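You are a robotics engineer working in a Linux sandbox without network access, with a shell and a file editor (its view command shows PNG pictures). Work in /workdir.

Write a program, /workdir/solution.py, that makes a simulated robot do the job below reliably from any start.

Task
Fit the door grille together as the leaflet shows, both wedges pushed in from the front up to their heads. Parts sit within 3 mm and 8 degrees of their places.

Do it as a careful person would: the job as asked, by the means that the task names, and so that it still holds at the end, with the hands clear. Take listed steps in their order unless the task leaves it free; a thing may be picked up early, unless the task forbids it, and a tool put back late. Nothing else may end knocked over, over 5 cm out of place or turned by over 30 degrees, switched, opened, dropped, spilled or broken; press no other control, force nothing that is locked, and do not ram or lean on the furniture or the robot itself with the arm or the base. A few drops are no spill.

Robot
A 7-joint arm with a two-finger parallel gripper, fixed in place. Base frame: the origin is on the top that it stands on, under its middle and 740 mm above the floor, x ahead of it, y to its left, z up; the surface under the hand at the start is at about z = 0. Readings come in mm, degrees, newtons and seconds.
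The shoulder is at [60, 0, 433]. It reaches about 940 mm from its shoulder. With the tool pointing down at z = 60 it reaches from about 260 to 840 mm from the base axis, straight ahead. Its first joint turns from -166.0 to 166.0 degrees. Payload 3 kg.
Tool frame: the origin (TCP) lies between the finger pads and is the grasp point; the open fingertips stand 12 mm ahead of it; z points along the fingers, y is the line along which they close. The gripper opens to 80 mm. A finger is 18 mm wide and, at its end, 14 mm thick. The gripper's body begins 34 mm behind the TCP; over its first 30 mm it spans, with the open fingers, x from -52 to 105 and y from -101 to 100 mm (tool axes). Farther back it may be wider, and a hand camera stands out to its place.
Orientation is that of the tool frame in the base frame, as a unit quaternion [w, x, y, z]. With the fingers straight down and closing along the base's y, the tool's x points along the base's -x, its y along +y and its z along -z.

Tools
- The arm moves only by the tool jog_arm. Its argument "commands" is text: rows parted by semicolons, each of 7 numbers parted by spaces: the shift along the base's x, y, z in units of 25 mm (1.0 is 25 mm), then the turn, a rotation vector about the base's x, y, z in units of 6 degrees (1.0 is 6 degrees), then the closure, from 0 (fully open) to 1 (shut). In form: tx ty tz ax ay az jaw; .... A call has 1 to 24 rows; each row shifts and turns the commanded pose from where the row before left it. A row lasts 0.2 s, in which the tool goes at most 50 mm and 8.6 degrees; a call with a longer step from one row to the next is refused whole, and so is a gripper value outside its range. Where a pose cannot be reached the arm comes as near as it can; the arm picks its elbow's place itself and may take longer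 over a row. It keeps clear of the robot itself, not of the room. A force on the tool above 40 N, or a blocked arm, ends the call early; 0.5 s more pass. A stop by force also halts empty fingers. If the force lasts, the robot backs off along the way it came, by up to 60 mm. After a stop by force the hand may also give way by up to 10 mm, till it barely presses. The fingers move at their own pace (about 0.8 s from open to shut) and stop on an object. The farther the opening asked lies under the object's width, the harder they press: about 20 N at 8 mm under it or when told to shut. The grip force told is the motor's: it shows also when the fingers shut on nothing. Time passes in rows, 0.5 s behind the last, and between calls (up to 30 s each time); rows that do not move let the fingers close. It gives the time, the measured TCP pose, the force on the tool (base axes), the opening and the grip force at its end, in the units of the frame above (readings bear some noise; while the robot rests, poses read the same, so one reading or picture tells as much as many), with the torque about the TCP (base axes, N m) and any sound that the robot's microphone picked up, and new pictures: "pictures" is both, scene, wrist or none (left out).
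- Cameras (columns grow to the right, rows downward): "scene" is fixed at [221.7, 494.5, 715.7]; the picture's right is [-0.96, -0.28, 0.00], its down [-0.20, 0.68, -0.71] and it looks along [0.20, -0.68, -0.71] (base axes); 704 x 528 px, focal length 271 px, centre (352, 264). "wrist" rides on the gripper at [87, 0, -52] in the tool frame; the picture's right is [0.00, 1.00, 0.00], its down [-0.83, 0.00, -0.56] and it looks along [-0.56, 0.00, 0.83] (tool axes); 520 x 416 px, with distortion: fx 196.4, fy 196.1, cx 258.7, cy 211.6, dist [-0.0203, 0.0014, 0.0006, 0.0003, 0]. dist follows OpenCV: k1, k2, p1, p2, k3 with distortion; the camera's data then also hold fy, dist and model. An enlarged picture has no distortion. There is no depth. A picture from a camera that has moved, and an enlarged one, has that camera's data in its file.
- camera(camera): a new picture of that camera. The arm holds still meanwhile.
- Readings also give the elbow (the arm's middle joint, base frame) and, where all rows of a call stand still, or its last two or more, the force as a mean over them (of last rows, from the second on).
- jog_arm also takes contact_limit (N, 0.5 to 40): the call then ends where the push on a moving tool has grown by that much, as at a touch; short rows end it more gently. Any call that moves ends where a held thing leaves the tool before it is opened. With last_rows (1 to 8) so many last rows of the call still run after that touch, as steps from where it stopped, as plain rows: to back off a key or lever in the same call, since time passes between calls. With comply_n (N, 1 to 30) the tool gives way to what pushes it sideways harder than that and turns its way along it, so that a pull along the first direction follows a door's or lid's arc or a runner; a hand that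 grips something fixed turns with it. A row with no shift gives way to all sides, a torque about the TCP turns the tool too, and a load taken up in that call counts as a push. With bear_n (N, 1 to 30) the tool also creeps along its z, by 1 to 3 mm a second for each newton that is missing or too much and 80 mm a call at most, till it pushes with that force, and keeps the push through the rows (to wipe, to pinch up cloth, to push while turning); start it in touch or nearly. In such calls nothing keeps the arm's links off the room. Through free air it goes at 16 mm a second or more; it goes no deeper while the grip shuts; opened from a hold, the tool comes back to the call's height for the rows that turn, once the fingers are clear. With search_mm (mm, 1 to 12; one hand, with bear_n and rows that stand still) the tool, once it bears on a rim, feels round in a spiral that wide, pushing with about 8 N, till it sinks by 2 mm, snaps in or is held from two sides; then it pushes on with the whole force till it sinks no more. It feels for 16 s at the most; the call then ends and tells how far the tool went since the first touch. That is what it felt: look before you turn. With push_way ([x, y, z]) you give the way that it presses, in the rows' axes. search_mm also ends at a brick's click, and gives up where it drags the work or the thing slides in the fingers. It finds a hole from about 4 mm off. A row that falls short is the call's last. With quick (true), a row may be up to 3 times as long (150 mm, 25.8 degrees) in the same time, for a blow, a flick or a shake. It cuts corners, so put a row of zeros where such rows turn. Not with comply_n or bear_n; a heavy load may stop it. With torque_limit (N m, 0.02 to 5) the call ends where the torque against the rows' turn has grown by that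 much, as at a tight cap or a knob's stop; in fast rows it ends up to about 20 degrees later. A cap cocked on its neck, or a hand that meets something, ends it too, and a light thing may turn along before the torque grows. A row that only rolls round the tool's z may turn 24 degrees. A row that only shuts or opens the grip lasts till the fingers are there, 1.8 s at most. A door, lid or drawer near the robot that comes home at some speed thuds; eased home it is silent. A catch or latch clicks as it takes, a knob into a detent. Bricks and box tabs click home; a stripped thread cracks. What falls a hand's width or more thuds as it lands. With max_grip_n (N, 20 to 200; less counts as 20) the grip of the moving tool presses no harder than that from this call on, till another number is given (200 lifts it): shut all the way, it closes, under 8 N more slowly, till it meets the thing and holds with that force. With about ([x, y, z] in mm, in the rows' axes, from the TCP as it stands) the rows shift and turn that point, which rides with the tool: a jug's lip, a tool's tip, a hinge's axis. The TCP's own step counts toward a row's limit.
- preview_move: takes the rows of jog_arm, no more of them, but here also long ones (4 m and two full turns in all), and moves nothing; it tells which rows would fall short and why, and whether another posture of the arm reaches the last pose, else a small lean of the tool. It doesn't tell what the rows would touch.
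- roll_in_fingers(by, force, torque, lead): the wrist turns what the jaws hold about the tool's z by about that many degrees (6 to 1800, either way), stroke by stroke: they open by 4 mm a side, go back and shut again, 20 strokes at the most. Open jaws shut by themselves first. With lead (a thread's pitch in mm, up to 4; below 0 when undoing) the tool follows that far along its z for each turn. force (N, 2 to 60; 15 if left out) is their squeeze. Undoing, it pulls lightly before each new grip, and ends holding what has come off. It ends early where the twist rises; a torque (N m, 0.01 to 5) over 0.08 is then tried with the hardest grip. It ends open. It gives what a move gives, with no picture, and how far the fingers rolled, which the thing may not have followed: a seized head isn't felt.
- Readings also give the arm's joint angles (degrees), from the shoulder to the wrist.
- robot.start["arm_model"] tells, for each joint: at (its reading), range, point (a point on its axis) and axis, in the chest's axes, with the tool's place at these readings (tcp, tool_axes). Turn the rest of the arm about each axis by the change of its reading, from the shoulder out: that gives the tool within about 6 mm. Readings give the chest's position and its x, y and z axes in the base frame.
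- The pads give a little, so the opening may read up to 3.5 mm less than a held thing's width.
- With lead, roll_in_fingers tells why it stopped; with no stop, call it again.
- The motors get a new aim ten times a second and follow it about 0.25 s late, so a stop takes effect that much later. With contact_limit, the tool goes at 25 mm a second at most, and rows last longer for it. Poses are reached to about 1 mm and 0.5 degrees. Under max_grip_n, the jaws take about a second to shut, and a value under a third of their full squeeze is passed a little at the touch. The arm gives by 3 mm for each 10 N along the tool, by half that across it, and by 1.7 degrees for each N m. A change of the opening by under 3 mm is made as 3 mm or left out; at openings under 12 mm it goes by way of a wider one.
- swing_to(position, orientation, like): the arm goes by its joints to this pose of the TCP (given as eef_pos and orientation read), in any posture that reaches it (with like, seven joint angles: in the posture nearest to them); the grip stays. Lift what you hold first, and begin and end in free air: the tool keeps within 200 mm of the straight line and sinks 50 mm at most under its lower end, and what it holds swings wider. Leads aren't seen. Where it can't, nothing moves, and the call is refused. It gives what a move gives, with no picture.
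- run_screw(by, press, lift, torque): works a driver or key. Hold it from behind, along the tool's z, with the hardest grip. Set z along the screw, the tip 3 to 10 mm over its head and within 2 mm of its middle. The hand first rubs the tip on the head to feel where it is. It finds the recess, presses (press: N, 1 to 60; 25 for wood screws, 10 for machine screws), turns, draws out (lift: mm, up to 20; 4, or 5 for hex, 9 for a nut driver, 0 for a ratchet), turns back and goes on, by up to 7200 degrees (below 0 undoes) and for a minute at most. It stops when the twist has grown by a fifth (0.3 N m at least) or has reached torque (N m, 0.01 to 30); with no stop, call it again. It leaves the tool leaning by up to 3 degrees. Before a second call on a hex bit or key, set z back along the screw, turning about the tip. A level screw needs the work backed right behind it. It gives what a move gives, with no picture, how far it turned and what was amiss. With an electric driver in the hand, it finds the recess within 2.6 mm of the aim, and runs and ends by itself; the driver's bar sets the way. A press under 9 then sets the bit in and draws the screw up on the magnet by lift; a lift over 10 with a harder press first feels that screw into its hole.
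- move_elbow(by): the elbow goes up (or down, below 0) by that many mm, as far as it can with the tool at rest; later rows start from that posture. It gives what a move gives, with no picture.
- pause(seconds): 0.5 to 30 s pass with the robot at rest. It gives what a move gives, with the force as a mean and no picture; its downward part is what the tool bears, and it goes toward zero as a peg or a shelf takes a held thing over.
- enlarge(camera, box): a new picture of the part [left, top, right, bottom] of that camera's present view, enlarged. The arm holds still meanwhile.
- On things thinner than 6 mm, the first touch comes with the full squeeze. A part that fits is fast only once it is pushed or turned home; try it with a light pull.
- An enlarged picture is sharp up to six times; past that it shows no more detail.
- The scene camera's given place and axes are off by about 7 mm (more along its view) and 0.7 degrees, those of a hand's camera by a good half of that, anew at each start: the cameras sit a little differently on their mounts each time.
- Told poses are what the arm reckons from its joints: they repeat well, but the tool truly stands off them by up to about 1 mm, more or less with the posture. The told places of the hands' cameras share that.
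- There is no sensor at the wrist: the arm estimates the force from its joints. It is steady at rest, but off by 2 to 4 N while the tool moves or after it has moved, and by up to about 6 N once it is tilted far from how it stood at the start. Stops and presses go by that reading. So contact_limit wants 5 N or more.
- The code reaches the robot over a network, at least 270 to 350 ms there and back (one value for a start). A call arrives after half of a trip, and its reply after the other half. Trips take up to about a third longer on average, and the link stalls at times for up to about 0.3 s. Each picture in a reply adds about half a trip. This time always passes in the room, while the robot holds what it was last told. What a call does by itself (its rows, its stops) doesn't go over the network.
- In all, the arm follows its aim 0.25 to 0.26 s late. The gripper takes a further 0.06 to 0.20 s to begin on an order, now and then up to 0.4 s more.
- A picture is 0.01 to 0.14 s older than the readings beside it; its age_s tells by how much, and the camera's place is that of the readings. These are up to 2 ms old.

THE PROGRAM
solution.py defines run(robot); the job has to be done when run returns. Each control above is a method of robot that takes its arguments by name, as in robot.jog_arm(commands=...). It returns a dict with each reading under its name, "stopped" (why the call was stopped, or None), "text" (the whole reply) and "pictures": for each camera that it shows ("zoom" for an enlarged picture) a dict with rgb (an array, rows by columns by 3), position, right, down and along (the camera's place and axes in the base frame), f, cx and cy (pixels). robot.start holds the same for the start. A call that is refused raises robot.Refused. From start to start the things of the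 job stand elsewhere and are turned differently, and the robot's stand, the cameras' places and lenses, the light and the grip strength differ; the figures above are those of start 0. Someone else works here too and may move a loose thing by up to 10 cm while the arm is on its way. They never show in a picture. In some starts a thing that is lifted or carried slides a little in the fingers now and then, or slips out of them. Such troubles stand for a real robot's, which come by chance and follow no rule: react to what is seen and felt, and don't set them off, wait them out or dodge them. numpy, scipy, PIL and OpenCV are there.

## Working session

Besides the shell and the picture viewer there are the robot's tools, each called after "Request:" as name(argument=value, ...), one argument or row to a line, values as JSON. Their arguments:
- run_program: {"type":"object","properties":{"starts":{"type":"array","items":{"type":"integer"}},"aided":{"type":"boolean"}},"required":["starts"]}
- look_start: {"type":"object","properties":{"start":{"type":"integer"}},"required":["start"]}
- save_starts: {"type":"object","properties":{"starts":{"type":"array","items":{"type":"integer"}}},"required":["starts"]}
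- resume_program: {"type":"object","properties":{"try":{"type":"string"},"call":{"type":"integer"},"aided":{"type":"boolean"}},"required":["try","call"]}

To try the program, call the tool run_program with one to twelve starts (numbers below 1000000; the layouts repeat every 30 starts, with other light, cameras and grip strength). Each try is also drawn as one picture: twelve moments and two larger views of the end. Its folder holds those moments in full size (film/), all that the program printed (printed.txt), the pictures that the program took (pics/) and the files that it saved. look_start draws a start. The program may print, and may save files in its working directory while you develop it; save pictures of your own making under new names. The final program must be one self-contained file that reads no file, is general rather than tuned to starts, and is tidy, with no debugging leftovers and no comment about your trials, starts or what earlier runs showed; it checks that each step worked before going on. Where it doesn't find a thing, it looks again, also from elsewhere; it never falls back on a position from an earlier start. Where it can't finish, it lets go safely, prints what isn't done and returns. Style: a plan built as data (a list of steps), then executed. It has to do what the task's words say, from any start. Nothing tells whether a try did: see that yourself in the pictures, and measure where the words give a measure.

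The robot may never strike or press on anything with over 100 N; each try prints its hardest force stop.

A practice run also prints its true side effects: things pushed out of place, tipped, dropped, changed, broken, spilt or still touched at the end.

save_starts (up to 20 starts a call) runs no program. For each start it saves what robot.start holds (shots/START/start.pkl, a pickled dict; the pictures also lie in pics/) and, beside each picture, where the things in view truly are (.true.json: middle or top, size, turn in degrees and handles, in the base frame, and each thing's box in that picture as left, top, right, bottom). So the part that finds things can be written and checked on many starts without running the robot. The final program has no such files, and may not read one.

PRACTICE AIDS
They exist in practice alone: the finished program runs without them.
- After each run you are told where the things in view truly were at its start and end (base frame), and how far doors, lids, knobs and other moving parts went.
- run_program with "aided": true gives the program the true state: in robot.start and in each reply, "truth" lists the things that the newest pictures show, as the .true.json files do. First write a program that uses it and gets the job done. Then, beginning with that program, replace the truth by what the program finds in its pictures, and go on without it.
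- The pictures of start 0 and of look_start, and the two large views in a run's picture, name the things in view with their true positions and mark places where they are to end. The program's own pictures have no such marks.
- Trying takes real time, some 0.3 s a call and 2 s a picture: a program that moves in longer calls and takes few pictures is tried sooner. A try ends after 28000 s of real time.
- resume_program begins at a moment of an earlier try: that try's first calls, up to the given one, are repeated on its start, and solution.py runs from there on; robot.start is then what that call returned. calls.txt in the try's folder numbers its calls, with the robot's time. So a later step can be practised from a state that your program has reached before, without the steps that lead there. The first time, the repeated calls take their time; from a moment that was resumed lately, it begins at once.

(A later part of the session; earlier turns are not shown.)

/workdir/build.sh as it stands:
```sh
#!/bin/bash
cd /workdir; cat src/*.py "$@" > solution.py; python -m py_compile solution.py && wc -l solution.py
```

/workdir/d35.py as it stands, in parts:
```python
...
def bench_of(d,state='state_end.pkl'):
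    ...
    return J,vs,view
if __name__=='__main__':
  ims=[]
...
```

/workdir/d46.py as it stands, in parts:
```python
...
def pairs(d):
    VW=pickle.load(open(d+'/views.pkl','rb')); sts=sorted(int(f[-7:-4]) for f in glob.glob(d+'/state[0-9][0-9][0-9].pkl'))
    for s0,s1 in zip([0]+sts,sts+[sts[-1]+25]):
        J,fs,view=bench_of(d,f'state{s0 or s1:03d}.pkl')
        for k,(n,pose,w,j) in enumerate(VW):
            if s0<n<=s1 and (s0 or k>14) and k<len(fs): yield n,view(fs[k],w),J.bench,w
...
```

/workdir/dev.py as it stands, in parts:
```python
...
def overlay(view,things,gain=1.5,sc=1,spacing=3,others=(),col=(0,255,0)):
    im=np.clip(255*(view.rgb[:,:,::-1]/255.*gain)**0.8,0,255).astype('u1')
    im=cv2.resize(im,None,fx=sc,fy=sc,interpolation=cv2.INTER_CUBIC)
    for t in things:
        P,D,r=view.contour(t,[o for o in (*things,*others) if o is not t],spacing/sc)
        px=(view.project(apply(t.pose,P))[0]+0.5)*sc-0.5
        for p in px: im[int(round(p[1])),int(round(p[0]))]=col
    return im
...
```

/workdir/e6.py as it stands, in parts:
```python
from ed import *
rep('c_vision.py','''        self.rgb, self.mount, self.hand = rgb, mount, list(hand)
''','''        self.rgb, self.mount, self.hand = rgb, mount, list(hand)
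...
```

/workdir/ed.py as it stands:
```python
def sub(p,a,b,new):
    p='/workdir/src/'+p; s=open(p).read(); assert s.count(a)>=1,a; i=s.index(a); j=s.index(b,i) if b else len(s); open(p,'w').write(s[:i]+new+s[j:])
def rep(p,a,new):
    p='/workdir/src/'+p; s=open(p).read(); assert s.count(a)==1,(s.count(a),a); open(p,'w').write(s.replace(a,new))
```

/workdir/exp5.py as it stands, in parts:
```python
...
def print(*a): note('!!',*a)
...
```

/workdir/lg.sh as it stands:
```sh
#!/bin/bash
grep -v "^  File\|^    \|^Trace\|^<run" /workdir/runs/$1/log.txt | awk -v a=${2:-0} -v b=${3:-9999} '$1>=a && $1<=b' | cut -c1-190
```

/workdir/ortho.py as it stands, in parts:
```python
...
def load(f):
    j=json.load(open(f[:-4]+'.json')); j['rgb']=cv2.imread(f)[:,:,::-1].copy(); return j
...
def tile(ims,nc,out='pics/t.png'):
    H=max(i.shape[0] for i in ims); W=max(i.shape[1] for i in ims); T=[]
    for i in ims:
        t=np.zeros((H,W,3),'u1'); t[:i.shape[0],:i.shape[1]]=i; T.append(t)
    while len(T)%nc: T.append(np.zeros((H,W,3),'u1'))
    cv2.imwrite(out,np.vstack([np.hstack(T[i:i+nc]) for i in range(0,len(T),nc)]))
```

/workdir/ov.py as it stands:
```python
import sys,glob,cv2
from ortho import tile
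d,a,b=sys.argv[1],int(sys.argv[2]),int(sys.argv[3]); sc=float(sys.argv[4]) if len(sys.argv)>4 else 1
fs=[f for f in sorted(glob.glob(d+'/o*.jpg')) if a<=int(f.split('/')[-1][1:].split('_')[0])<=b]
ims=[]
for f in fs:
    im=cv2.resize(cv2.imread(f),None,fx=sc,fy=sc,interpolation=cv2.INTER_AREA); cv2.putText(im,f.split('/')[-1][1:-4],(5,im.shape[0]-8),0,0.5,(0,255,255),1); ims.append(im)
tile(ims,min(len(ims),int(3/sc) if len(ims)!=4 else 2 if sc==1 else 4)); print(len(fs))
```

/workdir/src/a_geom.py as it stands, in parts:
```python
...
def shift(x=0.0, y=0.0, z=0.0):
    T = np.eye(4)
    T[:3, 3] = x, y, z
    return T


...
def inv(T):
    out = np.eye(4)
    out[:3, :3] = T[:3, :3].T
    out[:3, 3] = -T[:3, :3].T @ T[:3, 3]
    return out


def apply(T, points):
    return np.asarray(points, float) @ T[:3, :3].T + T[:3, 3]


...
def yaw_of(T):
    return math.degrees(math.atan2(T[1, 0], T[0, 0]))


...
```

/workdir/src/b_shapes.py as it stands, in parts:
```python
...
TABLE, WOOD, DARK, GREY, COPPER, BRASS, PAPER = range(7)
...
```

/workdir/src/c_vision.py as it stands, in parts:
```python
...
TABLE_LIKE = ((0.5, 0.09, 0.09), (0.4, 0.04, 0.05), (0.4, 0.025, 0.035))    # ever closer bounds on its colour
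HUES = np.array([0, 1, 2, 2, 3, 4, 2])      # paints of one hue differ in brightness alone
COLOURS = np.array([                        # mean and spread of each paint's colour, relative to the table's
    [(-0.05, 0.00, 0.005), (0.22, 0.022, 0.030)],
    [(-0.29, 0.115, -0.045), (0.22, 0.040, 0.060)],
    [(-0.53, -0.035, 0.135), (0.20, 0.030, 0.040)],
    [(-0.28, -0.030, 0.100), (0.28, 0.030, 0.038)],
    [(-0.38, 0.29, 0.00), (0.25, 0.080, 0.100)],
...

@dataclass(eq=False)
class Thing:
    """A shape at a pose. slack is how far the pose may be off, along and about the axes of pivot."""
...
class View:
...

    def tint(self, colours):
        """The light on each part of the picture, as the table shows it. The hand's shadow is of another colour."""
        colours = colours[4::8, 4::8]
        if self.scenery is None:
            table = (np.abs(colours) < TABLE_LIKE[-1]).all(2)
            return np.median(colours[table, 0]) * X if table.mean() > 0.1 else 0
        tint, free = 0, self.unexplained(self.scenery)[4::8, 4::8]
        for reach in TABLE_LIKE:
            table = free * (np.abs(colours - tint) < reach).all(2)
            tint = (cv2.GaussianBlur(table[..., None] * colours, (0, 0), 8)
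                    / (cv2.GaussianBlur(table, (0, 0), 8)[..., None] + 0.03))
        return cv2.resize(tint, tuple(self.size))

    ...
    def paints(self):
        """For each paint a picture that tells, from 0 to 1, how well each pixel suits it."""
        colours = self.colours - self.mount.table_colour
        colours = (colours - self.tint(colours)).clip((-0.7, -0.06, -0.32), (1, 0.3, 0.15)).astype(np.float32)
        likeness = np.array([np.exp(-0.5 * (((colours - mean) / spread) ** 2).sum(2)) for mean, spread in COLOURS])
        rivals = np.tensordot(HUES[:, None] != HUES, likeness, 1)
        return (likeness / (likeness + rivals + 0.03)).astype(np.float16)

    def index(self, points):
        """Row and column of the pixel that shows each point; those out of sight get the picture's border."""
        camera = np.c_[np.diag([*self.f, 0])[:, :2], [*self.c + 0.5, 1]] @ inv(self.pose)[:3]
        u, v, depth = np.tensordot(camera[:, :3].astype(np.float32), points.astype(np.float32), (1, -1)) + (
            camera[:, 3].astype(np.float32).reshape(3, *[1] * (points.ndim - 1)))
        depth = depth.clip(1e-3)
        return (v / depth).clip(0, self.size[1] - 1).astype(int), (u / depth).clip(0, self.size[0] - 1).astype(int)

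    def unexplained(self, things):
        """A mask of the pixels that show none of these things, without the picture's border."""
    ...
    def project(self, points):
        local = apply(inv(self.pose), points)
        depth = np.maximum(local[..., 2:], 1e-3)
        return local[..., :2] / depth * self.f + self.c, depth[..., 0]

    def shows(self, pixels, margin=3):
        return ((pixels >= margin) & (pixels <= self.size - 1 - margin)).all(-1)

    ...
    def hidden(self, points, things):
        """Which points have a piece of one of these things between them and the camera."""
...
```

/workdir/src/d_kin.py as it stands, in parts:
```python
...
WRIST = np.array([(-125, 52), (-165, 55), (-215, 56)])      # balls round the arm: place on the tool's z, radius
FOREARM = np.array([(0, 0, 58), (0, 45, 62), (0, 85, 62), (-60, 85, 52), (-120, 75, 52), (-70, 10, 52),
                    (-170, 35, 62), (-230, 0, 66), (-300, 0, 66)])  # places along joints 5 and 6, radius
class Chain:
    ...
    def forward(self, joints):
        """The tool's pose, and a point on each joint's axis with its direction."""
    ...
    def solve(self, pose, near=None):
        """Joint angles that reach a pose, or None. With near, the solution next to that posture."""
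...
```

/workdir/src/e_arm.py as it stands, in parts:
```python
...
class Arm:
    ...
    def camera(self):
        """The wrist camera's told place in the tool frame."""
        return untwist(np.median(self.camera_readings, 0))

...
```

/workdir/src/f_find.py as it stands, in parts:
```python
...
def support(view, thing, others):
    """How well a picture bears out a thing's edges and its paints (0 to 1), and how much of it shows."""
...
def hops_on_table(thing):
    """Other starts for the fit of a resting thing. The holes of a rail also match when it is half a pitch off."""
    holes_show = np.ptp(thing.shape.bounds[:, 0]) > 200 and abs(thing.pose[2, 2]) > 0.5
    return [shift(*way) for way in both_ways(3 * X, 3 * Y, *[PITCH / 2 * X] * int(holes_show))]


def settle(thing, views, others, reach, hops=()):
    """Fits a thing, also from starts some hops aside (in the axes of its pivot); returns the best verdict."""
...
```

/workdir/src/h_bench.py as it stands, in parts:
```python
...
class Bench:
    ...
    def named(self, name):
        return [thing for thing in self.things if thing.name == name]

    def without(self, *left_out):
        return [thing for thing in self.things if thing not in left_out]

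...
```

```bash
cd /workdir && ./lg.sh 028_start4 125 260 | cut -c1-170| head -70; echo; ./lg.sh 028_start6 0 260 | cut -c1-170 | grep -v "twisted\|picket" | head -70
```

```text
128 298s  look_over right twisted  [-0.3 0.4 -0.1] 0.52 TRUE [-0.3 -0.1 -0.1] tilt 0/0
128 298s STEP beaded picket cpu 90
128 298s TAKE beaded picket [706 -190 95] cost 0.9 tilt 0 
131 305s  find ['beaded']
131 305s  confirm beaded picket False 0.13 [0 0 0 0 0 0] TRUE [-0.8 -0.1 0] tilt 0/0
131 305s !! beaded picket: it is no longer where it was
131 305s STEP beaded picket cpu 95
135 313s  find ['beaded'] beaded [-235 34 95] TRUE [0.1 0.3 0] tilt 0/0
139 336s  find ['beaded'] beaded [-236 34 95] TRUE [-0.1 0.5 0] tilt 0/0
139 336s  examine beaded picket 0.58 [-236 34 95] TRUE [-0.1 0.5 0] tilt 0/0
139 336s TAKE beaded picket [705 -190 95] cost 0.9 tilt 0 
142 345s  find ['beaded']
142 345s  confirm beaded picket False 0.17 [0 0 0 0 0 0] TRUE [-0.1 0.5 0] tilt 0/0
142 345s !! beaded picket: it is no longer where it was
142 345s STEP beaded picket cpu 112
146 353s  find ['beaded'] beaded [-235 33 95] TRUE [0.2 0.3 0] tilt 0/0
150 376s  find ['beaded'] beaded [-236 34 95] TRUE [-0.3 0.4 0] tilt 0/0
150 376s  examine beaded picket 0.56 [-236 34 95] TRUE [-0.3 0.4 0] tilt 0/0
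150 376s TAKE beaded picket [705 -190 95] cost 0.9 tilt 0 
153 384s  find ['beaded']
153 384s  confirm beaded picket False 0.17 [0 0 0 0 0 0] TRUE [-0.3 0.4 0] tilt 0/0
153 384s !! beaded picket: it is no longer where it was
153 384s STEP beaded picket cpu 128
157 392s  find ['beaded'] beaded [-235 33 95] TRUE [0.2 0.3 0] tilt 0/0
161 415s  find ['beaded'] beaded [-236 34 95] TRUE [-0.3 0.4 0] tilt 0/0
161 415s  examine beaded picket 0.58 [-236 34 95] TRUE [-0.3 0.4 0] tilt 0/0
161 415s TAKE beaded picket [705 -190 95] cost 0.9 tilt 0 
164 423s  find ['beaded']
164 423s  confirm beaded picket False 0.16 [0 0 0 0 0 0] TRUE [-0.3 0.4 0] tilt 0/0
164 423s !! beaded picket: it is no longer where it was
164 423s STEP beaded picket cpu 145
168 431s  find ['beaded'] beaded [-235 33 95] TRUE [0.2 0.3 0] tilt 0/0
172 452s  find ['beaded'] beaded [-236 34 95] TRUE [-0.5 0.4 0] tilt 0/0
172 452s  examine beaded picket 0.55 [-236 34 95] TRUE [-0.5 0.4 0] tilt 0/0
172 452s TAKE beaded picket [706 -190 95] cost 0.9 tilt 0 
175 461s  find ['beaded']
175 461s  confirm beaded picket True 0.18 [0.5 0 0 -0.3 -0.1 0] TRUE [-0.1 0.9 0] tilt 0/0
179 472s  width 9.7
185 480s  sight 0.62 free 0.63 [-1.0 1.0 -0.2] hand [0 0.1 0 0.1] base [0.1 0.6 -0.1] TRUE [0.2 1.2 0.9] tilt 0/0
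189 487s  sight 0.62 free 0.62 [-0.7 0.7 -0.2] hand [0 0 0 0.1] base [0.3 0.8 -0.1] TRUE [0.3 1.6 1.0] tilt 0/0
190 493s   stop: row 17: the force on the tool changed by as much  [-0.2 0 1.8]
190 493s  pressed [-0.7 -0.7 -0.5 -0.1 0 0.2] F [-0.2 0 1.8]
194 497s  look_over beaded picket [-0.6 -0.6 0.3] 0.39 TRUE [0.1 1.0 0] tilt 0/0
194 497s STEP slotted rail cpu 163
194 497s TAKE slotted rail [110 -336 4.0] cost 3.1 tilt 0 
200 510s  confirm slotted rail True 0.67 [-0.1 0 0 0 0.1 0] TRUE [-0.5 -0.4 0] tilt 0/0
204 519s  width 24.0
210 530s  sight 0.74 free 0.74 [-0.3 -0.2 -0.1] hand [-0.2 0.1 0 0.1] base [0 0.7 0.1] TRUE [0.3 -0.2 0.2] tilt 0/0
214 535s  sight 0.74 free 0.74 [0 -0.3 -0.2] hand [-0.3 0.2 0 0.1] base [0 -0.2 0.2] TRUE [0.1 -0.9 -0.3] tilt 0/0
216 544s   stop: row 3: the force on the tool changed by as much a [0.9 -1.0 -1.6]
217 546s   stop: row 2: the force on the tool changed by as much a [0.9 -0.4 -1.9]
217 546s  pressed [0.6 -0.1 41 -0.1 -0.4 0.1] F [0.9 -0.4 -1.9]
217 546s !! slotted rail: it met something on its way in
217 546s STEP slotted rail cpu 169
219 552s   stop: row 2: the force on the tool changed by as much a [1.3 -0.6 -2.1]
221 559s   stop: row 2: the force on the tool changed by as much a [0.6 -0.7 -3.1]
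221 559s !! slotted rail: the arm was stopped on its way
221 559s STEP slotted rail cpu 176
223 566s   stop: row 2: the force on the tool changed by as much a [0.9 -0.5 -2.1]
225 573s   stop: row 2: the force on the tool changed by as much a [1.1 -0.8 -2.7]
225 573s !! slotted rail: the arm was stopped on its way
225 573s STEP slotted rail cpu 182
227 580s   stop: row 2: the force on the tool changed by as much a [1.0 -0.8 -2.6]
229 586s   stop: row 2: the force on the tool changed by as much a [0.2 -0.6 -1.8]
229 586s !! slotted rail: the arm was stopped on its way
229 586s STEP slotted rail cpu 188
231 593s   stop: row 2: the force on the tool changed by as much a [0.4 -1.0 -3.1]
233 600s   stop: row 2: the force on the tool changed by as much a [0 -0.6 -2.1]
233 600s !! slotted rail: the arm was stopped on its way
233 600s STEP slotted rail cpu 194

39 103s  examine slotted rail 0.35 [-14 -74 11] TRUE [-0.3 -3.3 -0.1] tilt 42/39
39 103s TAKE slotted rail [484 119 11] cost 9.1 tilt 3 makeshift to [650 253]
44 137s  find ['slotte'] slotte [-26 -72 12] TRUE [-12 -1.6 -1.0] tilt 42/91
44 137s  confirm slotted rail False 0.17 [0 0 0 0 0 0] TRUE [-0.3 -3.3 -0.1] tilt 42/39
44 137s TAKE slotted rail [496 118 12] cost 8.8 tilt 1 makeshift to [650 253]
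50 163s  confirm slotted rail True 0.51 [-0.9 0 0.5 0 0.1 0] TRUE [-13 -2.1 -1.0] tilt 42/91
52 169s   stop: row 13: the force on the tool changed by as much  [0.1 -0.8 1.5]
53 171s TAKE slotted rail [497 118 12] cost 8.8 tilt 1 makeshift to [650 253]
58 190s  confirm slotted rail True 0.49 [-0.2 0 -0.6 0 -0.1 0] TRUE [-13 -1.5 -1.0] tilt 42/91
60 196s   stop: row 13: the force on the tool passed its limit at [0.2 1.0 1.0]
61 198s TAKE slotted rail [497 117 12] cost 11.9 tilt 1 makeshift to [490 253]
66 217s  confirm slotted rail True 0.42 [-0.1 0 1.0 0 0 0] TRUE [-13 -2.4 -1.0] tilt 41/91
68 222s   stop: row 13: the arm was blocked; the commanded pose i [-0.3 -0.6 0.6]
69 224s TAKE slotted rail [497 118 12] cost 11.9 tilt 1 makeshift to [490 253]
74 246s  find ['slotte']
74 246s  confirm slotted rail True 0.38 [3.0 0 -0.4 0 0.2 -0.1] TRUE [-10 -2.0 -1.0] tilt 41/91
76 254s   stop: row 13: the force on the tool changed by as much  [-3.4 0.3 1.1]
86 288s  width 9.7
92 298s  sight 0.53 free 0.52 [-0.9 0 0] hand [-0.7 -0.1 0 0.1] base [-0.2 -0.2 0] TRUE [0.1 -0.6 0] tilt 0/0
96 305s  sight 0.46 free 0.47 [0.3 -0.7 -0.1] hand [-0.8 -0.1 0 0] base [-0.8 -0.3 0.1] TRUE [0.2 -0.1 0] tilt 0/0
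97 311s  pressed [-0.2 -0.1 -0.2 -0.2 -0.1 -0.1] F [-2.9 0.8 7.5]
109 340s  width 9.7
115 350s  sight 0.54 free 0.54 [0.1 0.3 0] hand [0.3 0 0 0.1] base [0.6 -0.1 -0.1] TRUE [-0.6 -0.4 0.7] tilt 0/0
119 356s  sight 0.46 free 0.46 [-0.5 0.4 -0.2] hand [0.4 -0.1 0 0.1] base [0.1 -0.4 -0.1] TRUE [0.3 -0.2 0.6] tilt 0/0
120 363s   stop: row 17: the force on the tool changed by as much  [-1.3 -0.3 0.2]
120 363s  pressed [-0.4 1.2 -0.3 0.2 0 0.2] F [-1.3 -0.3 0.2]
131 390s  width 9.7
137 399s  sight 0.69 free 0.69 [-1.3 1.8 -0.5] hand [0.4 -0.1 0 -0.1] base [0.8 0.3 0] TRUE [0.2 -0.5 0.3] tilt 0/0
141 406s  sight 0.70 free 0.70 [-1.6 1.8 -0.4] hand [0.4 -0.1 0 -0.1] base [0.1 0.4 0] TRUE [0.4 0.2 0.8] tilt 0/0
142 412s  pressed [-0.8 0 -0.6 0 0.3 0] F [-0.3 0.9 5.0]
146 416s STEP slotted rail cpu 167
150 447s  find ['slotte'] slotte [-14 -71 10] TRUE [-0.2 -0.8 0.5] tilt 41/41
150 447s  examine slotted rail 0.75 [-14 -71 10] TRUE [-0.2 -0.8 0.5] tilt 41/41
150 447s !! slotted rail: there is no way to take it
150 447s STEP slotted rail cpu 193
150 447s TAKE slotted rail [484 116 10] cost 32.7 tilt 36 makeshift to [570 268]
156 485s  confirm slotted rail True 0.70 [0.8 -0.1 -0.1 0.3 -0.1 0] TRUE [-0.9 -0.8 0.7] tilt 41/41
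160 494s   stop: row 3: the force on the tool changed by as much a [-2.6 -5.3 2.0]
160 494s !! slotted rail: it did not come up
160 494s STEP slotted rail cpu 221
161 496s !! slotted rail: there is no place to lay it down
161 496s STEP slotted rail cpu 353
162 528s !! slotted rail: there is no place to lay it down
162 528s STEP slotted rail cpu 486
163 561s !! slotted rail: there is no place to lay it down
163 561s STEP slotted rail cpu 621
164 593s !! slotted rail: there is no place to lay it down
164 593s STEP slotted rail cpu 759
165 625s !! slotted rail: there is no place to lay it down
165 625s STEP slotted rail cpu 890
166 658s !! slotted rail: there is no place to lay it down
166 658s !! Stopped: the slotted rail could not be fitted
167 690s !! Not fitted: slotted rail, first ring, second ring, third ring, fourth ring, cap rail, left wedge, right wedge, left ball finial, right ball finial, bud finial
```

```bash
cd /workdir && export OMP_NUM_THREADS=1 OPENBLAS_NUM_THREADS=1 && cat > d48.py <<'E'
from d35 import *
def views_at(d,lo,hi,state):
    J,fs,view=bench_of(d,state); VW=pickle.load(open(d+'/views.pkl','rb')); out=[]
    for k,(n,pose,w,j) in enumerate(VW):
        if lo<=n<=hi: v=view(fs[k],w); v.scenery=list(J.bench.things); v.n=n; out.append(v)
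    return J,out
def state_before(d,n): return max(os.path.basename(f) for f in glob.glob(d+'/state[0-9][0-9][0-9].pkl') if int(f[-7:-4])<n)
def pm(v,k): return cv2.cvtColor((v.paints[k]*255).astype('u1'),8)
if __name__=='__main__':
  ims=[]
  for d,lo,hi,name in (('runs/028_start1',348,351,'bud finial'),('runs/028_start4',129,131,'beaded picket')):
    J,vs=views_at(d,lo,hi,state_before(d,lo)); b=J.bench; p=[t for t in b.loose if t.name==name][0]; o=b.without(p)
    print(settle(p,vs,o,4,hops_on_table(p)),[np.round(support(v,p,o),2) for v in vs])
    for v in vs:
        pts=apply(p.pose,p.shape.skin[:,0]); vis=~v.hidden(pts,b.things)&v.shows(v.project(pts)[0]); c=v.colours-v.mount.table_colour
        print(np.percentile(c[v.index(pts[vis])],[10,50,90],axis=0),np.median(v.tint(c)[v.index(pts[vis])],0))
        ims+=[overlay(v,[p],1.1,others=o),pm(v,GREY),pm(v,TABLE)]
  tile(ims,3)
E
python d48.py
```

```text
0.16709736327343655 [array([0.69, 0.24, 1.  ])]
[[-0.33 -0.04  0.01]
 [-0.27 -0.03  0.06]
 [-0.15  0.    0.11]] [-0.14 -0.05  0.05]
0.16843516530283814 [array([0.59, 0.3 , 0.96]), array([0.52, 0.29, 0.7 ])]
[[-0.21 -0.04  0.05]
 [-0.12 -0.02  0.08]
 [-0.03  0.02  0.11]] [ 0.01 -0.03  0.05]
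[[-0.21 -0.03  0.04]
 [-0.14 -0.01  0.08]
 [-0.03  0.03  0.11]] [-0.   -0.03  0.04]
```

View /workdir/pics/t.png

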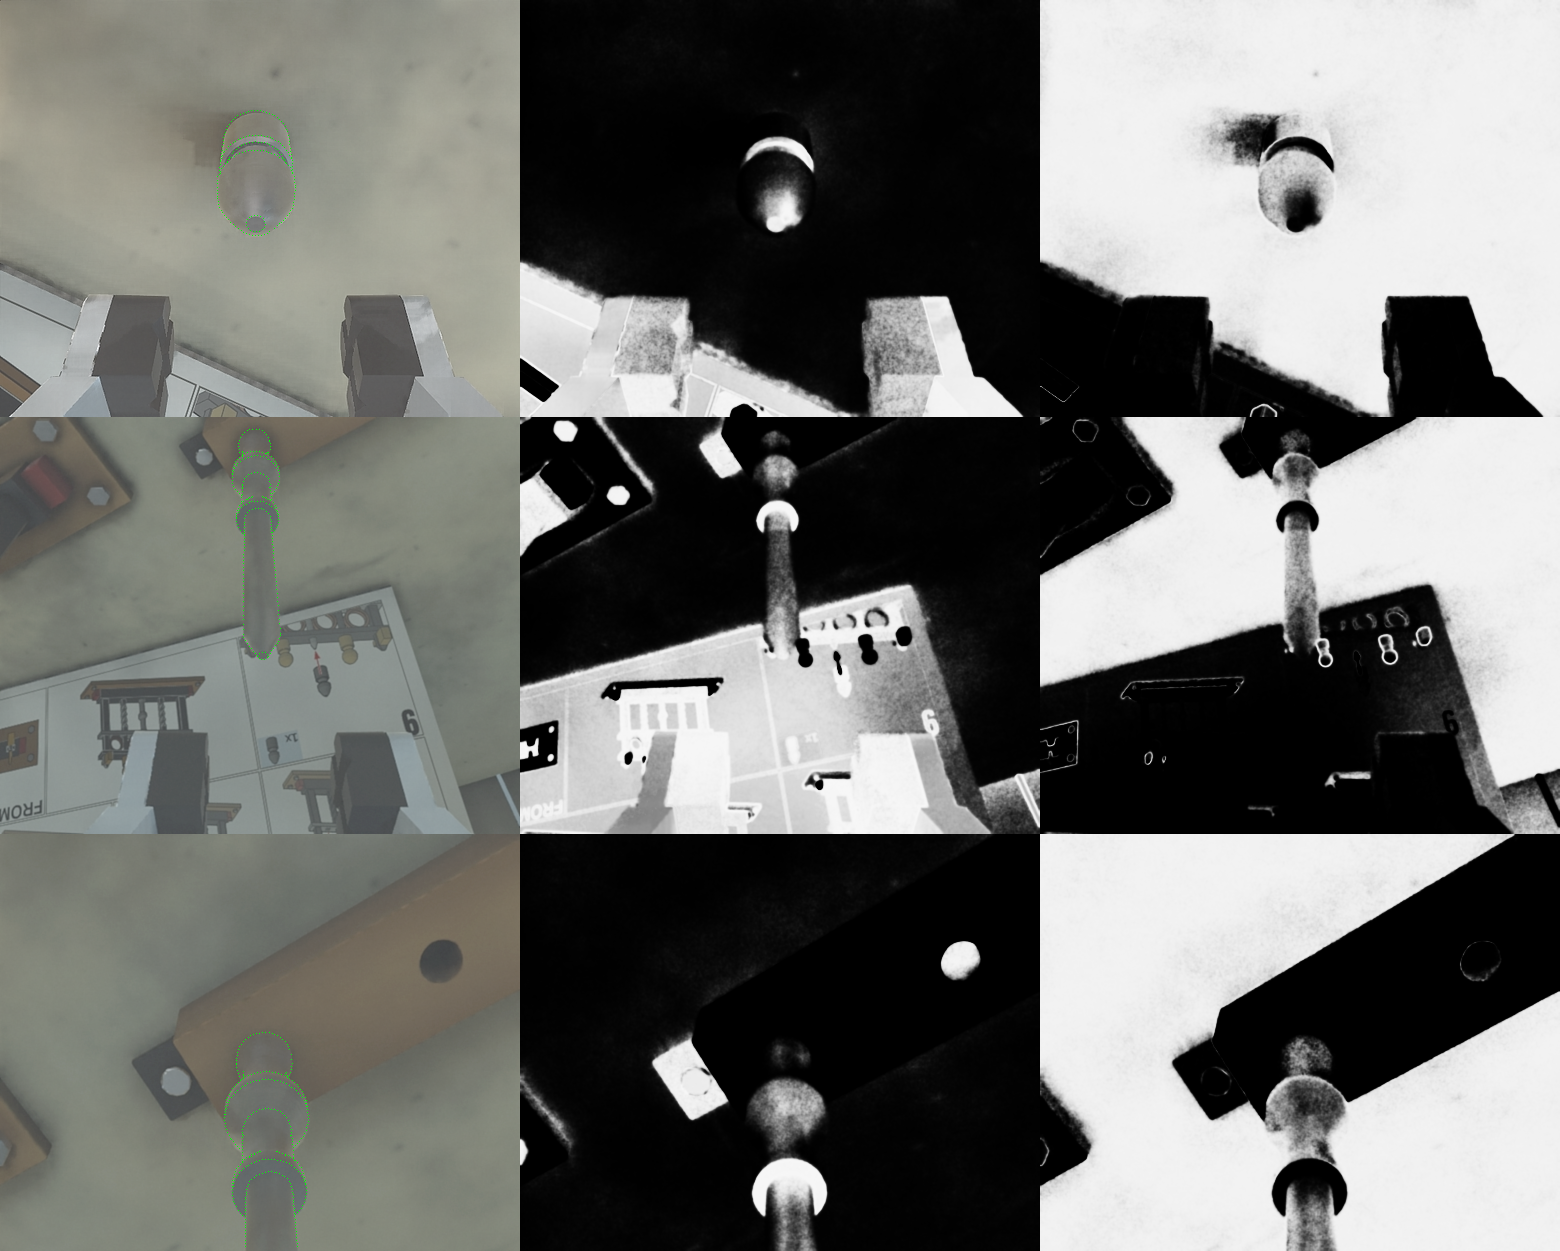

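```bash
cd /workdir && export OMP_NUM_THREADS=1 OPENBLAS_NUM_THREADS=1 && cat > e7.py <<'E'
from ed import *
sub('c_vision.py','    def tint(self, colours):','    def index(self','''    def lights(self, colours):
        """What the bare table tells of the light: its brightness and, from close by, the tint of the hand's shadow."""
        colours = colours[4::8, 4::8]
        table = (np.abs(colours) < TABLE_LIKE[-1]).all(2)
        yield np.median(colours[table, 0]) * X if table.mean() > 0.1 else 0
        if self.scenery:
            tint, free = 0, self.unexplained(self.scenery)[4::8, 4::8]
            for reach in TABLE_LIKE:
                table = free * (np.abs(colours - tint) < reach).all(2)
                tint = (cv2.GaussianBlur(table[..., None] * colours, (0, 0), 8)
                        / (cv2.GaussianBlur(table, (0, 0), 8)[..., None] + 0.03))
            yield cv2.resize(tint, tuple(self.size))

    @cached_property
    def paints(self):
        """For each paint a picture that tells, from 0 to 1, how well each pixel suits it."""
        colours = self.colours - self.mount.table_colour
        return np.max([paint_odds(colours - light) for light in self.lights(colours)], 0)

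''')
rep('c_vision.py','''@dataclass(eq=False)
class Thing:''','''def paint_odds(colours):
    colours = colours.clip((-0.7, -0.06, -0.32), (1, 0.3, 0.15)).astype(np.float32)
    likeness = np.array([np.exp(-0.5 * (((colours - mean) / spread) ** 2).sum(2)) for mean, spread in COLOURS])
    rivals = np.tensordot(HUES[:, None] != HUES, likeness, 1)
    return (likeness / (likeness + rivals + 0.03)).astype(np.float16)


@dataclass(eq=False)
class Thing:''')
E
python e7.py; sed -i 's/,np.median(v.tint(c)\[v.index(pts\[vis\])\],0))/)/' d48.py; python d48.py; sed -n 208,220p runs/028_start4/calls.txt; ls runs/028_start4/film; python ov.py runs/028_start4 214 214 1
```

```text
0.5596921648473044 [array([0.69, 0.81, 1.  ])]
[[-0.33 -0.04  0.01]
 [-0.27 -0.03  0.06]
 [-0.15  0.    0.11]]
0.47967992754758343 [array([0.59, 0.87, 0.96]), array([0.52, 0.79, 0.7 ])]
[[-0.21 -0.04  0.05]
 [-0.12 -0.02  0.08]
 [-0.03  0.02  0.11]]
[[-0.21 -0.03  0.04]
 [-0.14 -0.01  0.08]
 [-0.03  0.03  0.11]]
208 530.4 s jog_arm
209 530.8 s enlarge
210 531.3 s camera
211 533.4 s jog_arm
212 535.1 s jog_arm
213 535.4 s enlarge
214 536.0 s camera
215 542.7 s jog_arm
216 544.4 s jog_arm
217 545.8 s jog_arm
218 548.1 s pause
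219 552.5 s jog_arm
220 554.9 s pause
00_0s.png
01_24s.png
02_43s.png
03_97s.png
04_131s.png
05_186s.png
06_224s.png
07_280s.png
08_369s.png
09_469s.png
10_553s.png
11_657s.png
2
```

View /workdir/runs/028_start4/film.png

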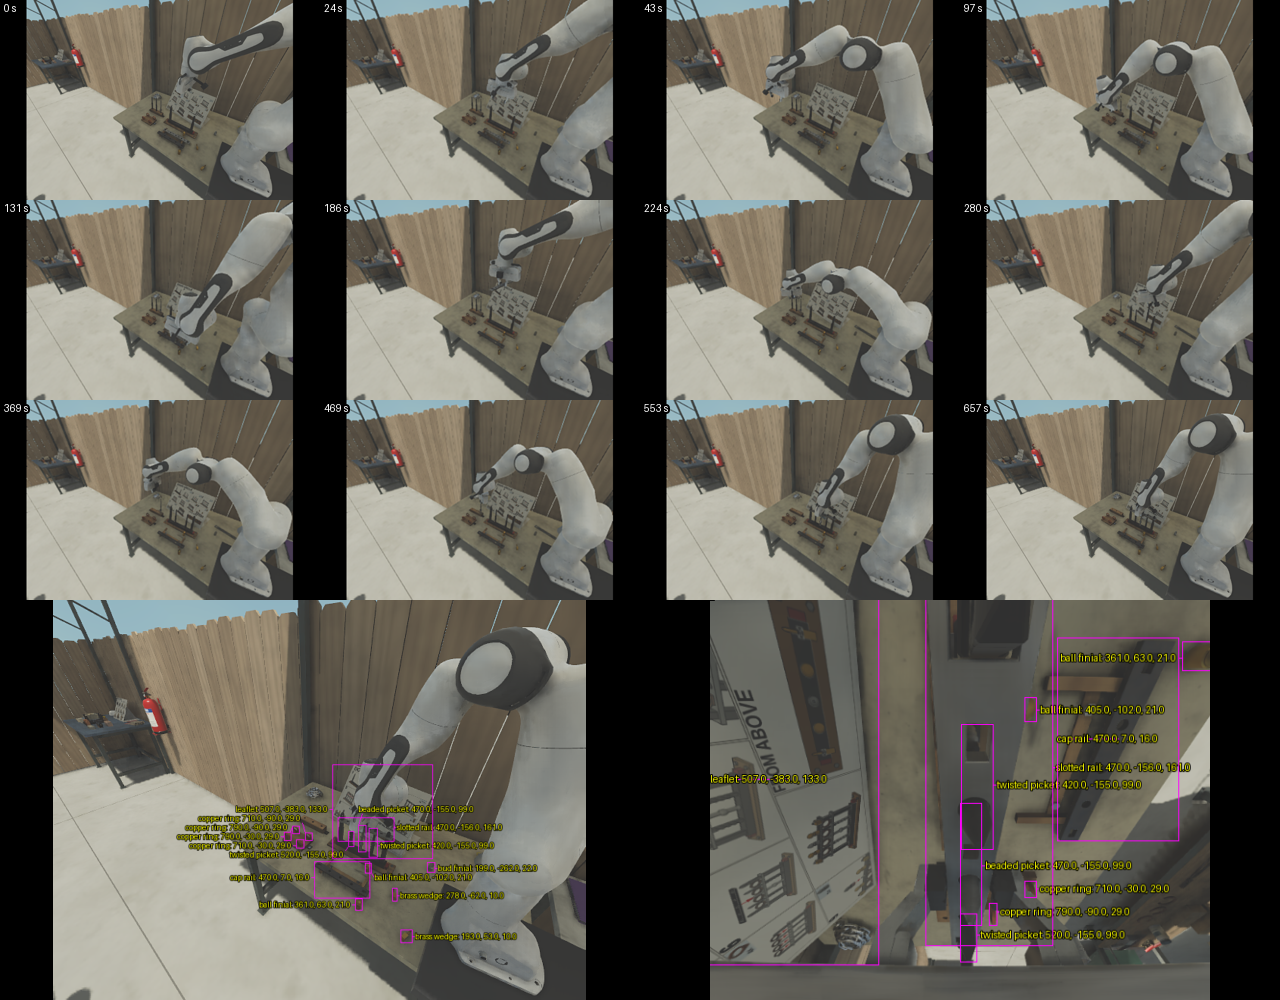

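```bash
cd /workdir && cat > exp7.py <<'E'
def run(robot):
    np.set_printoptions(precision=1,suppress=True,linewidth=200)
    def show(tag,r):
        t=r.get('truth') or {}
        t=[x for x in (t['things'] if isinstance(t,dict) and 'things' in t else t) if isinstance(x,dict) and x.get('name')=='slotted rail']
        print(tag,np.array(r['eef_pos']),np.array(r['ft_force']),np.round(np.array(r['moment'])*10,1),r['grip_width'],(r['stopped'] or '')[:150],[(x['centre'],x['tilt']) for x in t])
    show('start',robot.start)
    show('pause',robot.pause(seconds=1))
    for k in range(8): show('down',robot.jog_arm(commands='0 0 -0.08 0 0 0 1;0 0 0 0 0 0 1;0 0 0 0 0 0 1',pictures='wrist' if k%4==3 else 'none'))
    for k in range(10): show('up',robot.jog_arm(commands='0 0 0.08 0 0 0 1;0 0 0 0 0 0 1;0 0 0 0 0 0 1',pictures='wrist' if k%5==4 else 'none'))
    show('open',robot.jog_arm(commands='0 0 0 0 0 0 0.55;0 0 0 0 0 0 0.55',pictures='wrist'))
    robot.pause(seconds=1); show('after',robot.camera(camera='wrist'))
E
./build.sh exp7.py
```

```text
2046 solution.py
```

Request:
resume_program(
  try="028_start4",
  call=215,
  aided=true,
)

```text
start 4: the program crashed; ended at 577 s after 22 calls; force stops 0; side effects: none; picture: runs/029_start4/film.png
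truly, at the start (base frame, mm): twisted picket middle [815.0, -190.0, 95.0], turned 180.0 degrees; ball finial middle [405.0, -102.0, 21.0], turned 116.0 degrees; beaded picket middle [705.0, -190.0, 95.0], turned -180.0 degrees; bud finial middle [199.0, -262.0, 22.0], turned -11.0 degrees; twisted picket middle [760.0, -190.0, 95.0], turned 180.0 degrees; ball finial middle [361.0, 63.0, 21.0], turned -52.0 degrees; copper ring middle [790.0, -30.0, 29.0], turned 180.0 degrees; copper ring middle [790.0, -90.0, 29.0], turned 180.0 degrees; copper ring middle [710.0, -30.0, 29.0], turned 180.0 degrees; copper ring middle [710.0, -90.0, 29.0], turned 180.0 degrees; slotted rail middle [450.0, -48.0, 16.0], turned -179.0 degrees; cap rail middle [470.0, 7.0, 16.0], turned 180.0 degrees; brass wedge middle [278.0, -62.0, 10.0], turned -156.0 degrees; brass wedge middle [193.0, 53.0, 10.0], turned 162.0 degrees
truly, at the end (base frame, mm): twisted picket middle [520.0, -155.0, 99.0], turned -179.0 degrees; ball finial middle [405.0, -102.0, 21.0], turned 116.0 degrees; beaded picket middle [470.0, -155.0, 99.0], turned -179.0 degrees; bud finial middle [199.0, -262.0, 22.0], turned -11.0 degrees; twisted picket middle [420.0, -155.0, 99.0], turned -180.0 degrees; ball finial middle [361.0, 63.0, 21.0], turned -52.0 degrees; copper ring middle [790.0, -30.0, 29.0], turned 180.0 degrees; copper ring middle [790.0, -90.0, 29.0], turned 180.0 degrees; copper ring middle [710.0, -30.0, 29.0], turned 180.0 degrees; copper ring middle [710.0, -90.0, 29.0], turned 180.0 degrees; slotted rail middle [470.0, -156.0, 158.0], turned 0.0 degrees; cap rail middle [470.0, 7.0, 16.0], turned 180.0 degrees; brass wedge middle [278.0, -62.0, 10.0], turned -156.0 degrees; brass wedge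 middle [193.0, 53.0, 10.0], turned 162.0 degrees; leaflet middle [507.0, -383.0, 133.0], turned 169.0 degrees
-155.9  167.5] [ 1.4 -0.6  0.7] [1.3 2.4 1.9] 24.0  [([470.0, -156.0, 158.0], 4)]
down [ 470.8 -155.9  167.2] [-0.2 -0.1  5.6] [1.8 2.6 1.8] 24.0  [([470.0, -156.0, 158.0], 4)]
down [ 470.8 -156.1  167. ] [-2.4  0.4 10.8] [2.3 2.6 1.9] 24.0  [([470.0, -156.0, 158.0], 4)]
down [ 470.8 -156.1  166.9] [-3.5  0.7 13.7] [2.3 2.4 1.6] 24.0  [([470.0, -156.0, 157.0], 5)]
down [ 470.8 -156.1  166.7] [-5.6  1.4 18.8] [2.5 2.2 1.9] 24.0  [([470.0, -156.0, 157.0], 5)]
down [ 470.8 -156.2  166.5] [-7.6  2.1 24. ] [2.9 1.8 1.9] 24.0  [([470.0, -156.0, 157.0], 5)]
down [ 471.5 -155.9  163.9] [-5.6  2.4 21.7] [2.5 1.7 1.7] 24.0  [([470.0, -156.0, 157.0], 5)]
down [ 471.9 -156.   162.5] [-4.6  4.3 22.3] [1.7 2.1 0.4] 24.0  [([470.0, -156.0, 157.0], 5)]
up [ 471.9 -156.   162.4] [-4.2  3.7 18.8] [1.5 1.7 1.1] 24.0  [([470.0, -156.0, 157.0], 5)]
up [ 471.9 -156.   162.3] [-2.3  3.1 13.7] [1.3 2.  1. ] 24.0  [([470.0, -156.0, 156.0], 5)]
up [ 471.9 -156.   162.3] [-0.5  2.4  8.3] [1.  1.3 1.1] 24.0  [([470.0, -156.0, 156.0], 5)]
up [ 471.9 -156.   162.3] [2.1 2.  3.3] [0.7 1.3 1. ] 24.0  [([470.0, -156.0, 156.0], 5)]
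up [ 471.9 -156.   162.3] [ 4.1  1.4 -2.1] [0.5 0.8 1. ] 24.0  [([470.0, -156.0, 157.0], 5)]
up [ 471.9 -156.   162.4] [ 5.9  0.8 -7.6] [ 0.3 -1.2  1. ] 24.0  [([470.0, -156.0, 157.0], 5)]
up [ 471.9 -156.   162.5] [  8.    0.  -12.5] [0.2 0.2 1.1] 24.0  [([470.0, -156.0, 157.0], 5)]
up [ 471.9 -155.9  162.7] [  9.8  -0.7 -17.7] [ 0.1 -0.6  1. ] 24.0  [([470.0, -156.0, 157.0], 5)]
up [ 471.8 -155.8  162.8] [ 11.5  -1.3 -22.7] [ 0.1 -0.3  1.2] 24.0  [([470.0, -156.0, 157.0], 5)]
up [ 471.5 -156.   164.2] [ 10.2  -1.  -22.6] [ 0.6 -0.3  0.4] 24.0  [([470.0, -156.0, 158.0], 5)]
open [ 471.5 -156.   164.4] [0.2 0.1 0.6] [0.8 0.9 0. ] 35.9  [([470.0, -156.0, 158.0], 5)]
Traceback (most recent call last):
  File "solution.py", line 2046, in run
    robot.pause(seconds=1); show('after',robot.camera(camera='wrist'))
                            ~~~~^^^^^^^^^^^^^^^^^^^^^^^^^^^^^^^^^^^^^^
  File "solution.py", line 2040, in show
    print(tag,np.array(r['eef_pos']),np.array(r['ft_force']),np.round(np.array(r['moment'])*10,1),r['grip_width'],(r['stopped'] or '')[:150],[(x['centre'],x['tilt']) for x in t])
                       ~^^^^^^^^^^^
KeyError: 'eef_pos'
```

```bash
cd /workdir && export OMP_NUM_THREADS=1 && ls runs/029_start4/pics/*.png; head -4 runs/029_start4/printed.txt | cut -c1-200; python - <<'E'
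import cv2,glob,numpy as np
from ortho import tile
fs=sorted(glob.glob('runs/029_start4/pics/*wrist.png'))
ims=[cv2.imread(f) for f in (sorted(glob.glob('runs/028_start4/o214*'))+fs[:1]+fs[-1:])]
ims=[np.clip(255*(i/255.*1.5)**0.8,0,255).astype('u1') if k>1 else i for k,i in enumerate(ims)]
tile([cv2.resize(i,None,fx=1.4,fy=1.4,interpolation=cv2.INTER_CUBIC) for i in ims],2)
E
```

```text
runs/029_start4/pics/257_wrist.png
runs/029_start4/pics/262_wrist.png
runs/029_start4/pics/267_wrist.png
runs/029_start4/pics/272_wrist.png
runs/029_start4/pics/273_wrist.png
runs/029_start4/pics/275_wrist.png
start [ 470.7 -156.3  169.2] [ 0.9 -0.7 -0.7] [0.9 2.2 1.8] 23.8  [([470.0, -156.0, 160.0], 3)]
pause [ 470.7 -156.3  169.2] [ 0.7 -0.4 -0.9] [0.7 2.  1.6] 24.0  [([470.0, -156.0, 160.0], 3)]
down [ 470.8 -155.9  167.5] [ 1.4 -0.6  0.7] [1.3 2.4 1.9] 24.0  [([470.0, -156.0, 158.0], 4)]
down [ 470.8 -155.9  167.2] [-0.2 -0.1  5.6] [1.8 2.6 1.8] 24.0  [([470.0, -156.0, 158.0], 4)]
```

View /workdir/pics/t.png

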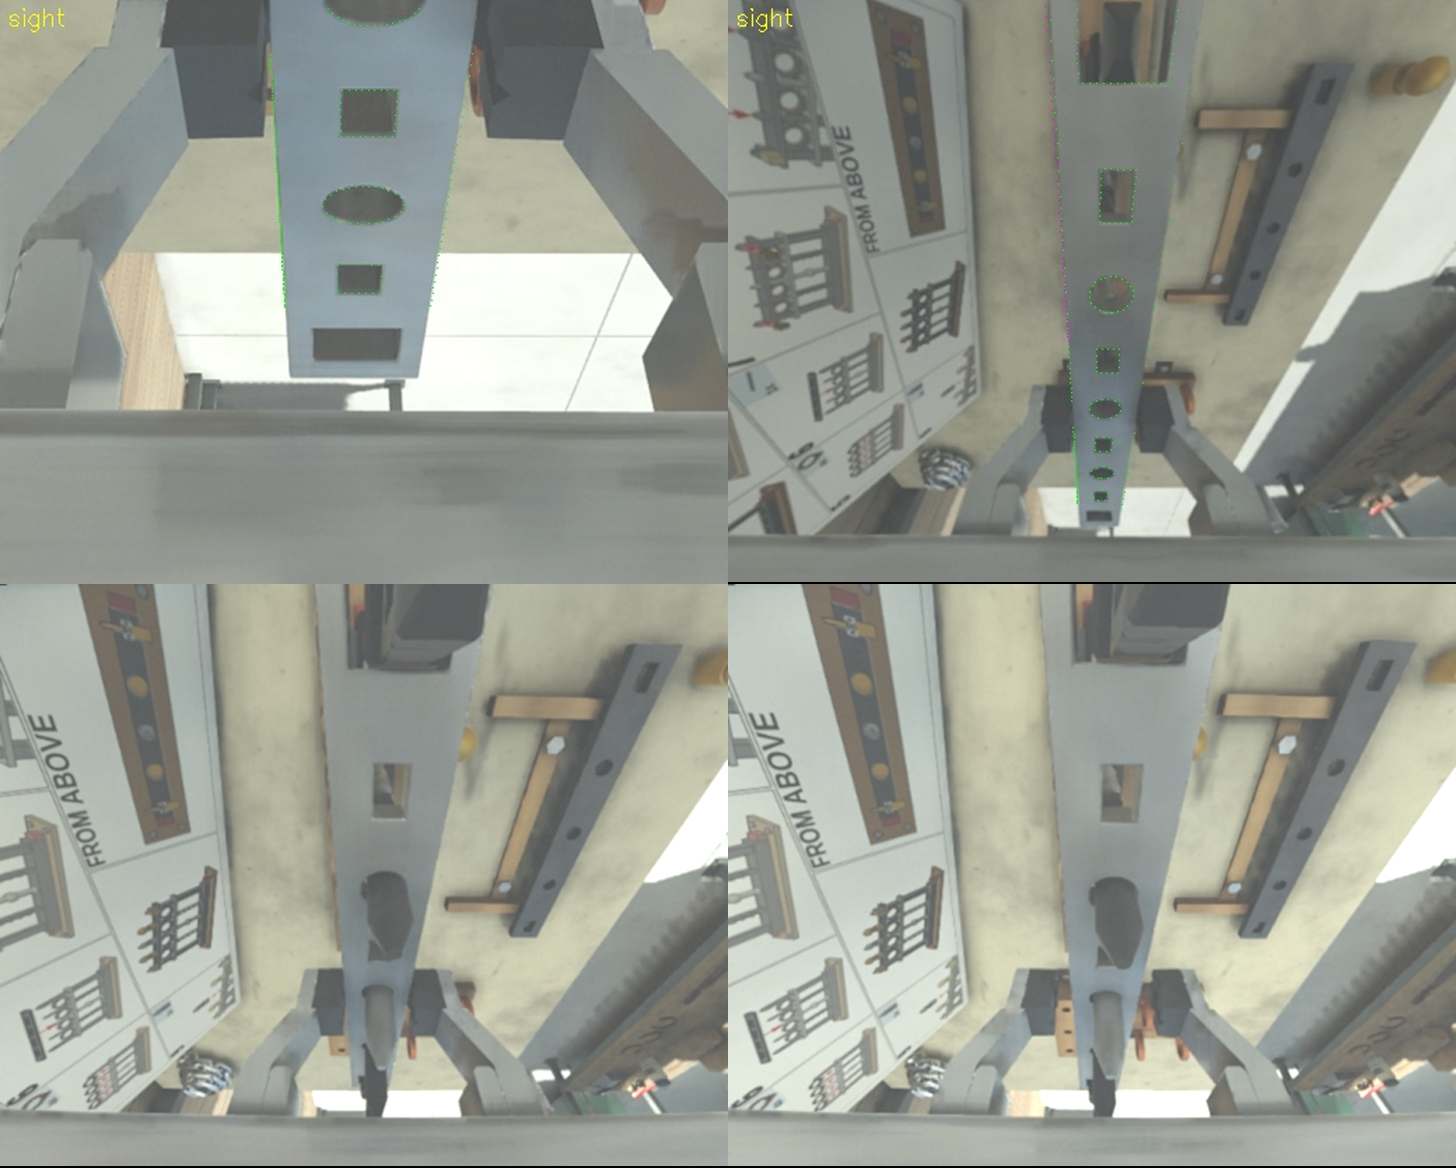

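```bash
cd /workdir && export OMP_NUM_THREADS=1 OPENBLAS_NUM_THREADS=1 && ./lg.sh 028_start3 345 366; sed -n 350,357p runs/028_start3/calls.txt; cat > d49.py <<'E'
from d48 import *
d='runs/028_start3'; J,vs=views_at(d,340,360,state_before(d,353)); b=J.bench; a=J.arm
VW=pickle.load(open(d+'/views.pkl','rb'))
for n,pose,w,j in VW:
    if 350<=n<=360:
        print(n,j,apply(inv(b.base),pose[:3,3]))
        for dz in (0,30,45,55):
            q=a.chain.solve(pose@shift(z=dz),j); tool,points,axes=a.chain.forward(q)
            c=np.concatenate([apply(tool, WRIST[:, :1] * Z), points[4] + FOREARM[:, :2] @ axes[4:6]]); r=np.r_[WRIST[:, 1], FOREARM[:, 2]]
            G={t.name:cKDTree(t.cloud).query(c)[0]-r for t in b.things}; k=min(G,key=lambda k:G[k].min()); print('  ',dz,q.round(),k,G[k].round())
        print(apply(inv(b.base),c).round())
L=b.named('leaflet')[0]; print(apply(inv(b.base),L.corners).round(),L.middle,yaw_of(L.pose))
E
python d49.py
```

```text
345 701s   stop: row 14: the force on the tool changed by as much  [1.6 2.6 0.3]
345 701s  pressed [-0.2 -0.6 1.0 -0.4 -0.1 0.1] F [1.6 2.6 0.3]
348 704s  look_over right ball fin [-0.3 0 0.5] 0.48 TRUE [-0.1 0.3 -0.3] tilt 0/0
348 704s STEP bud finial cpu 130
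348 704s TAKE bud finial [-11 -394 22] cost 7.3 tilt 12 
353 726s  find ['bud fi']
353 726s  confirm bud finial True 0.36 [1.4 -0.5 0 -0.1 0.1 0] TRUE [0.1 1.0 0] tilt 0/0
355 730s   stop: row 11: the arm was blocked (forearm on something [2.2 3.7 0.1]
356 732s !! bud finial: the fingers met something
356 732s STEP bud finial cpu 138
356 732s TAKE bud finial [-10 -393 22] cost 10.9 tilt 22 
360 746s  confirm bud finial True 0.49 [0.1 -0.2 0 -0.1 0.1 0] TRUE [0 0.9 0] tilt 0/0
364 752s  width 18.1
350 716.6 s swing_to
351 722.3 s jog_arm
352 725.7 s jog_arm
353 726.1 s enlarge
354 727.4 s preview_move
355 730.3 s jog_arm
356 732.0 s jog_arm
357 742.5 s jog_arm
353 [-112.8   31.3   14.   145.1   52.7    5.7 -138.1] [79.95 66.74 71.36]
   0 [-131.   34.   21.  150.   -2.    0.  -96.] brass wedge [ 18.  39.  80.  74.  54.  49. 117. 176. 139. 219. 280. 348.]
   30 [-128.   39.   18.  147.   -7.   -3.  -92.] brass wedge [ 10.  20.  54.  53.  31.  23.  88. 146. 113. 189. 251. 318.]
   45 [-127.   42.   16.  145.   -8.   -5.  -90.] frame [ 25.  32.  53.  47.  18.   9.  69. 126.  97. 169. 230. 297.]
   55 [-126.   44.   16.  144.   -9.   -6.  -90.] frame [ 23.  29.  47.  43.  11.   2.  60. 115.  88. 159. 220. 287.]
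[[ 84.  81. 140.]
 [ 86.  88. 179.]
 [ 88.  98. 228.]
 [173.  74. 220.]
 [162.  31. 229.]
 [151.  -6. 237.]
 [149.   7. 296.]
 [149.  30. 352.]
 [168.  80. 290.]
 [157.  78. 393.]
 [164. 125. 444.]
 [161. 140. 512.]]
360 [-116.4   32.    10.5  140.9   48.6   21.1 -154.5] [78.25 76.49 68.02]
   0 [-119.   32.   13.  141.   46.   20. -153.] ball finial [ 66.  78. 107.  70.  46.  41. 108. 166. 130. 209. 270. 338.]
   30 [-136.   41.   26.  142.   21.   10. -135.] ball finial [ 55.  65.  87.  67.  32.  16.  85. 145. 120. 193. 256. 323.]
   45 [-139.   45.   27.  142.   10.    7. -127.] ball finial [ 53.  61.  79.  69.  32.  11.  76. 136. 116. 184. 248. 314.]
   55 [-139.   47.   26.  141.    6.    6. -124.] frame [ 46.  58.  81.  45.  13.   2.  72. 132. 101. 177. 240. 308.]
[[ 78. 103. 133.]
 [ 78. 118. 170.]
 [ 78. 137. 216.]
 [151.  88. 227.]
 [126.  54. 241.]
 [104.  23. 254.]
 [109.  42. 311.]
 [120.  69. 364.]
 [152. 103. 296.]
 [147. 116. 399.]
 [172. 162. 444.]
 [179. 184. 510.]]
[[ 161.  216.   -0.]
 [ 160.  219.   -0.]
 [-257.  172.    0.]
 [-257.  169.    0.]
 [ 144.  363.  265.]
 [ 144.  366.  265.]
 [-273.  320.  265.]
 [-273.  317.  265.]] [-223.88 -527.17  132.5 ] 96.23849150020372
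```

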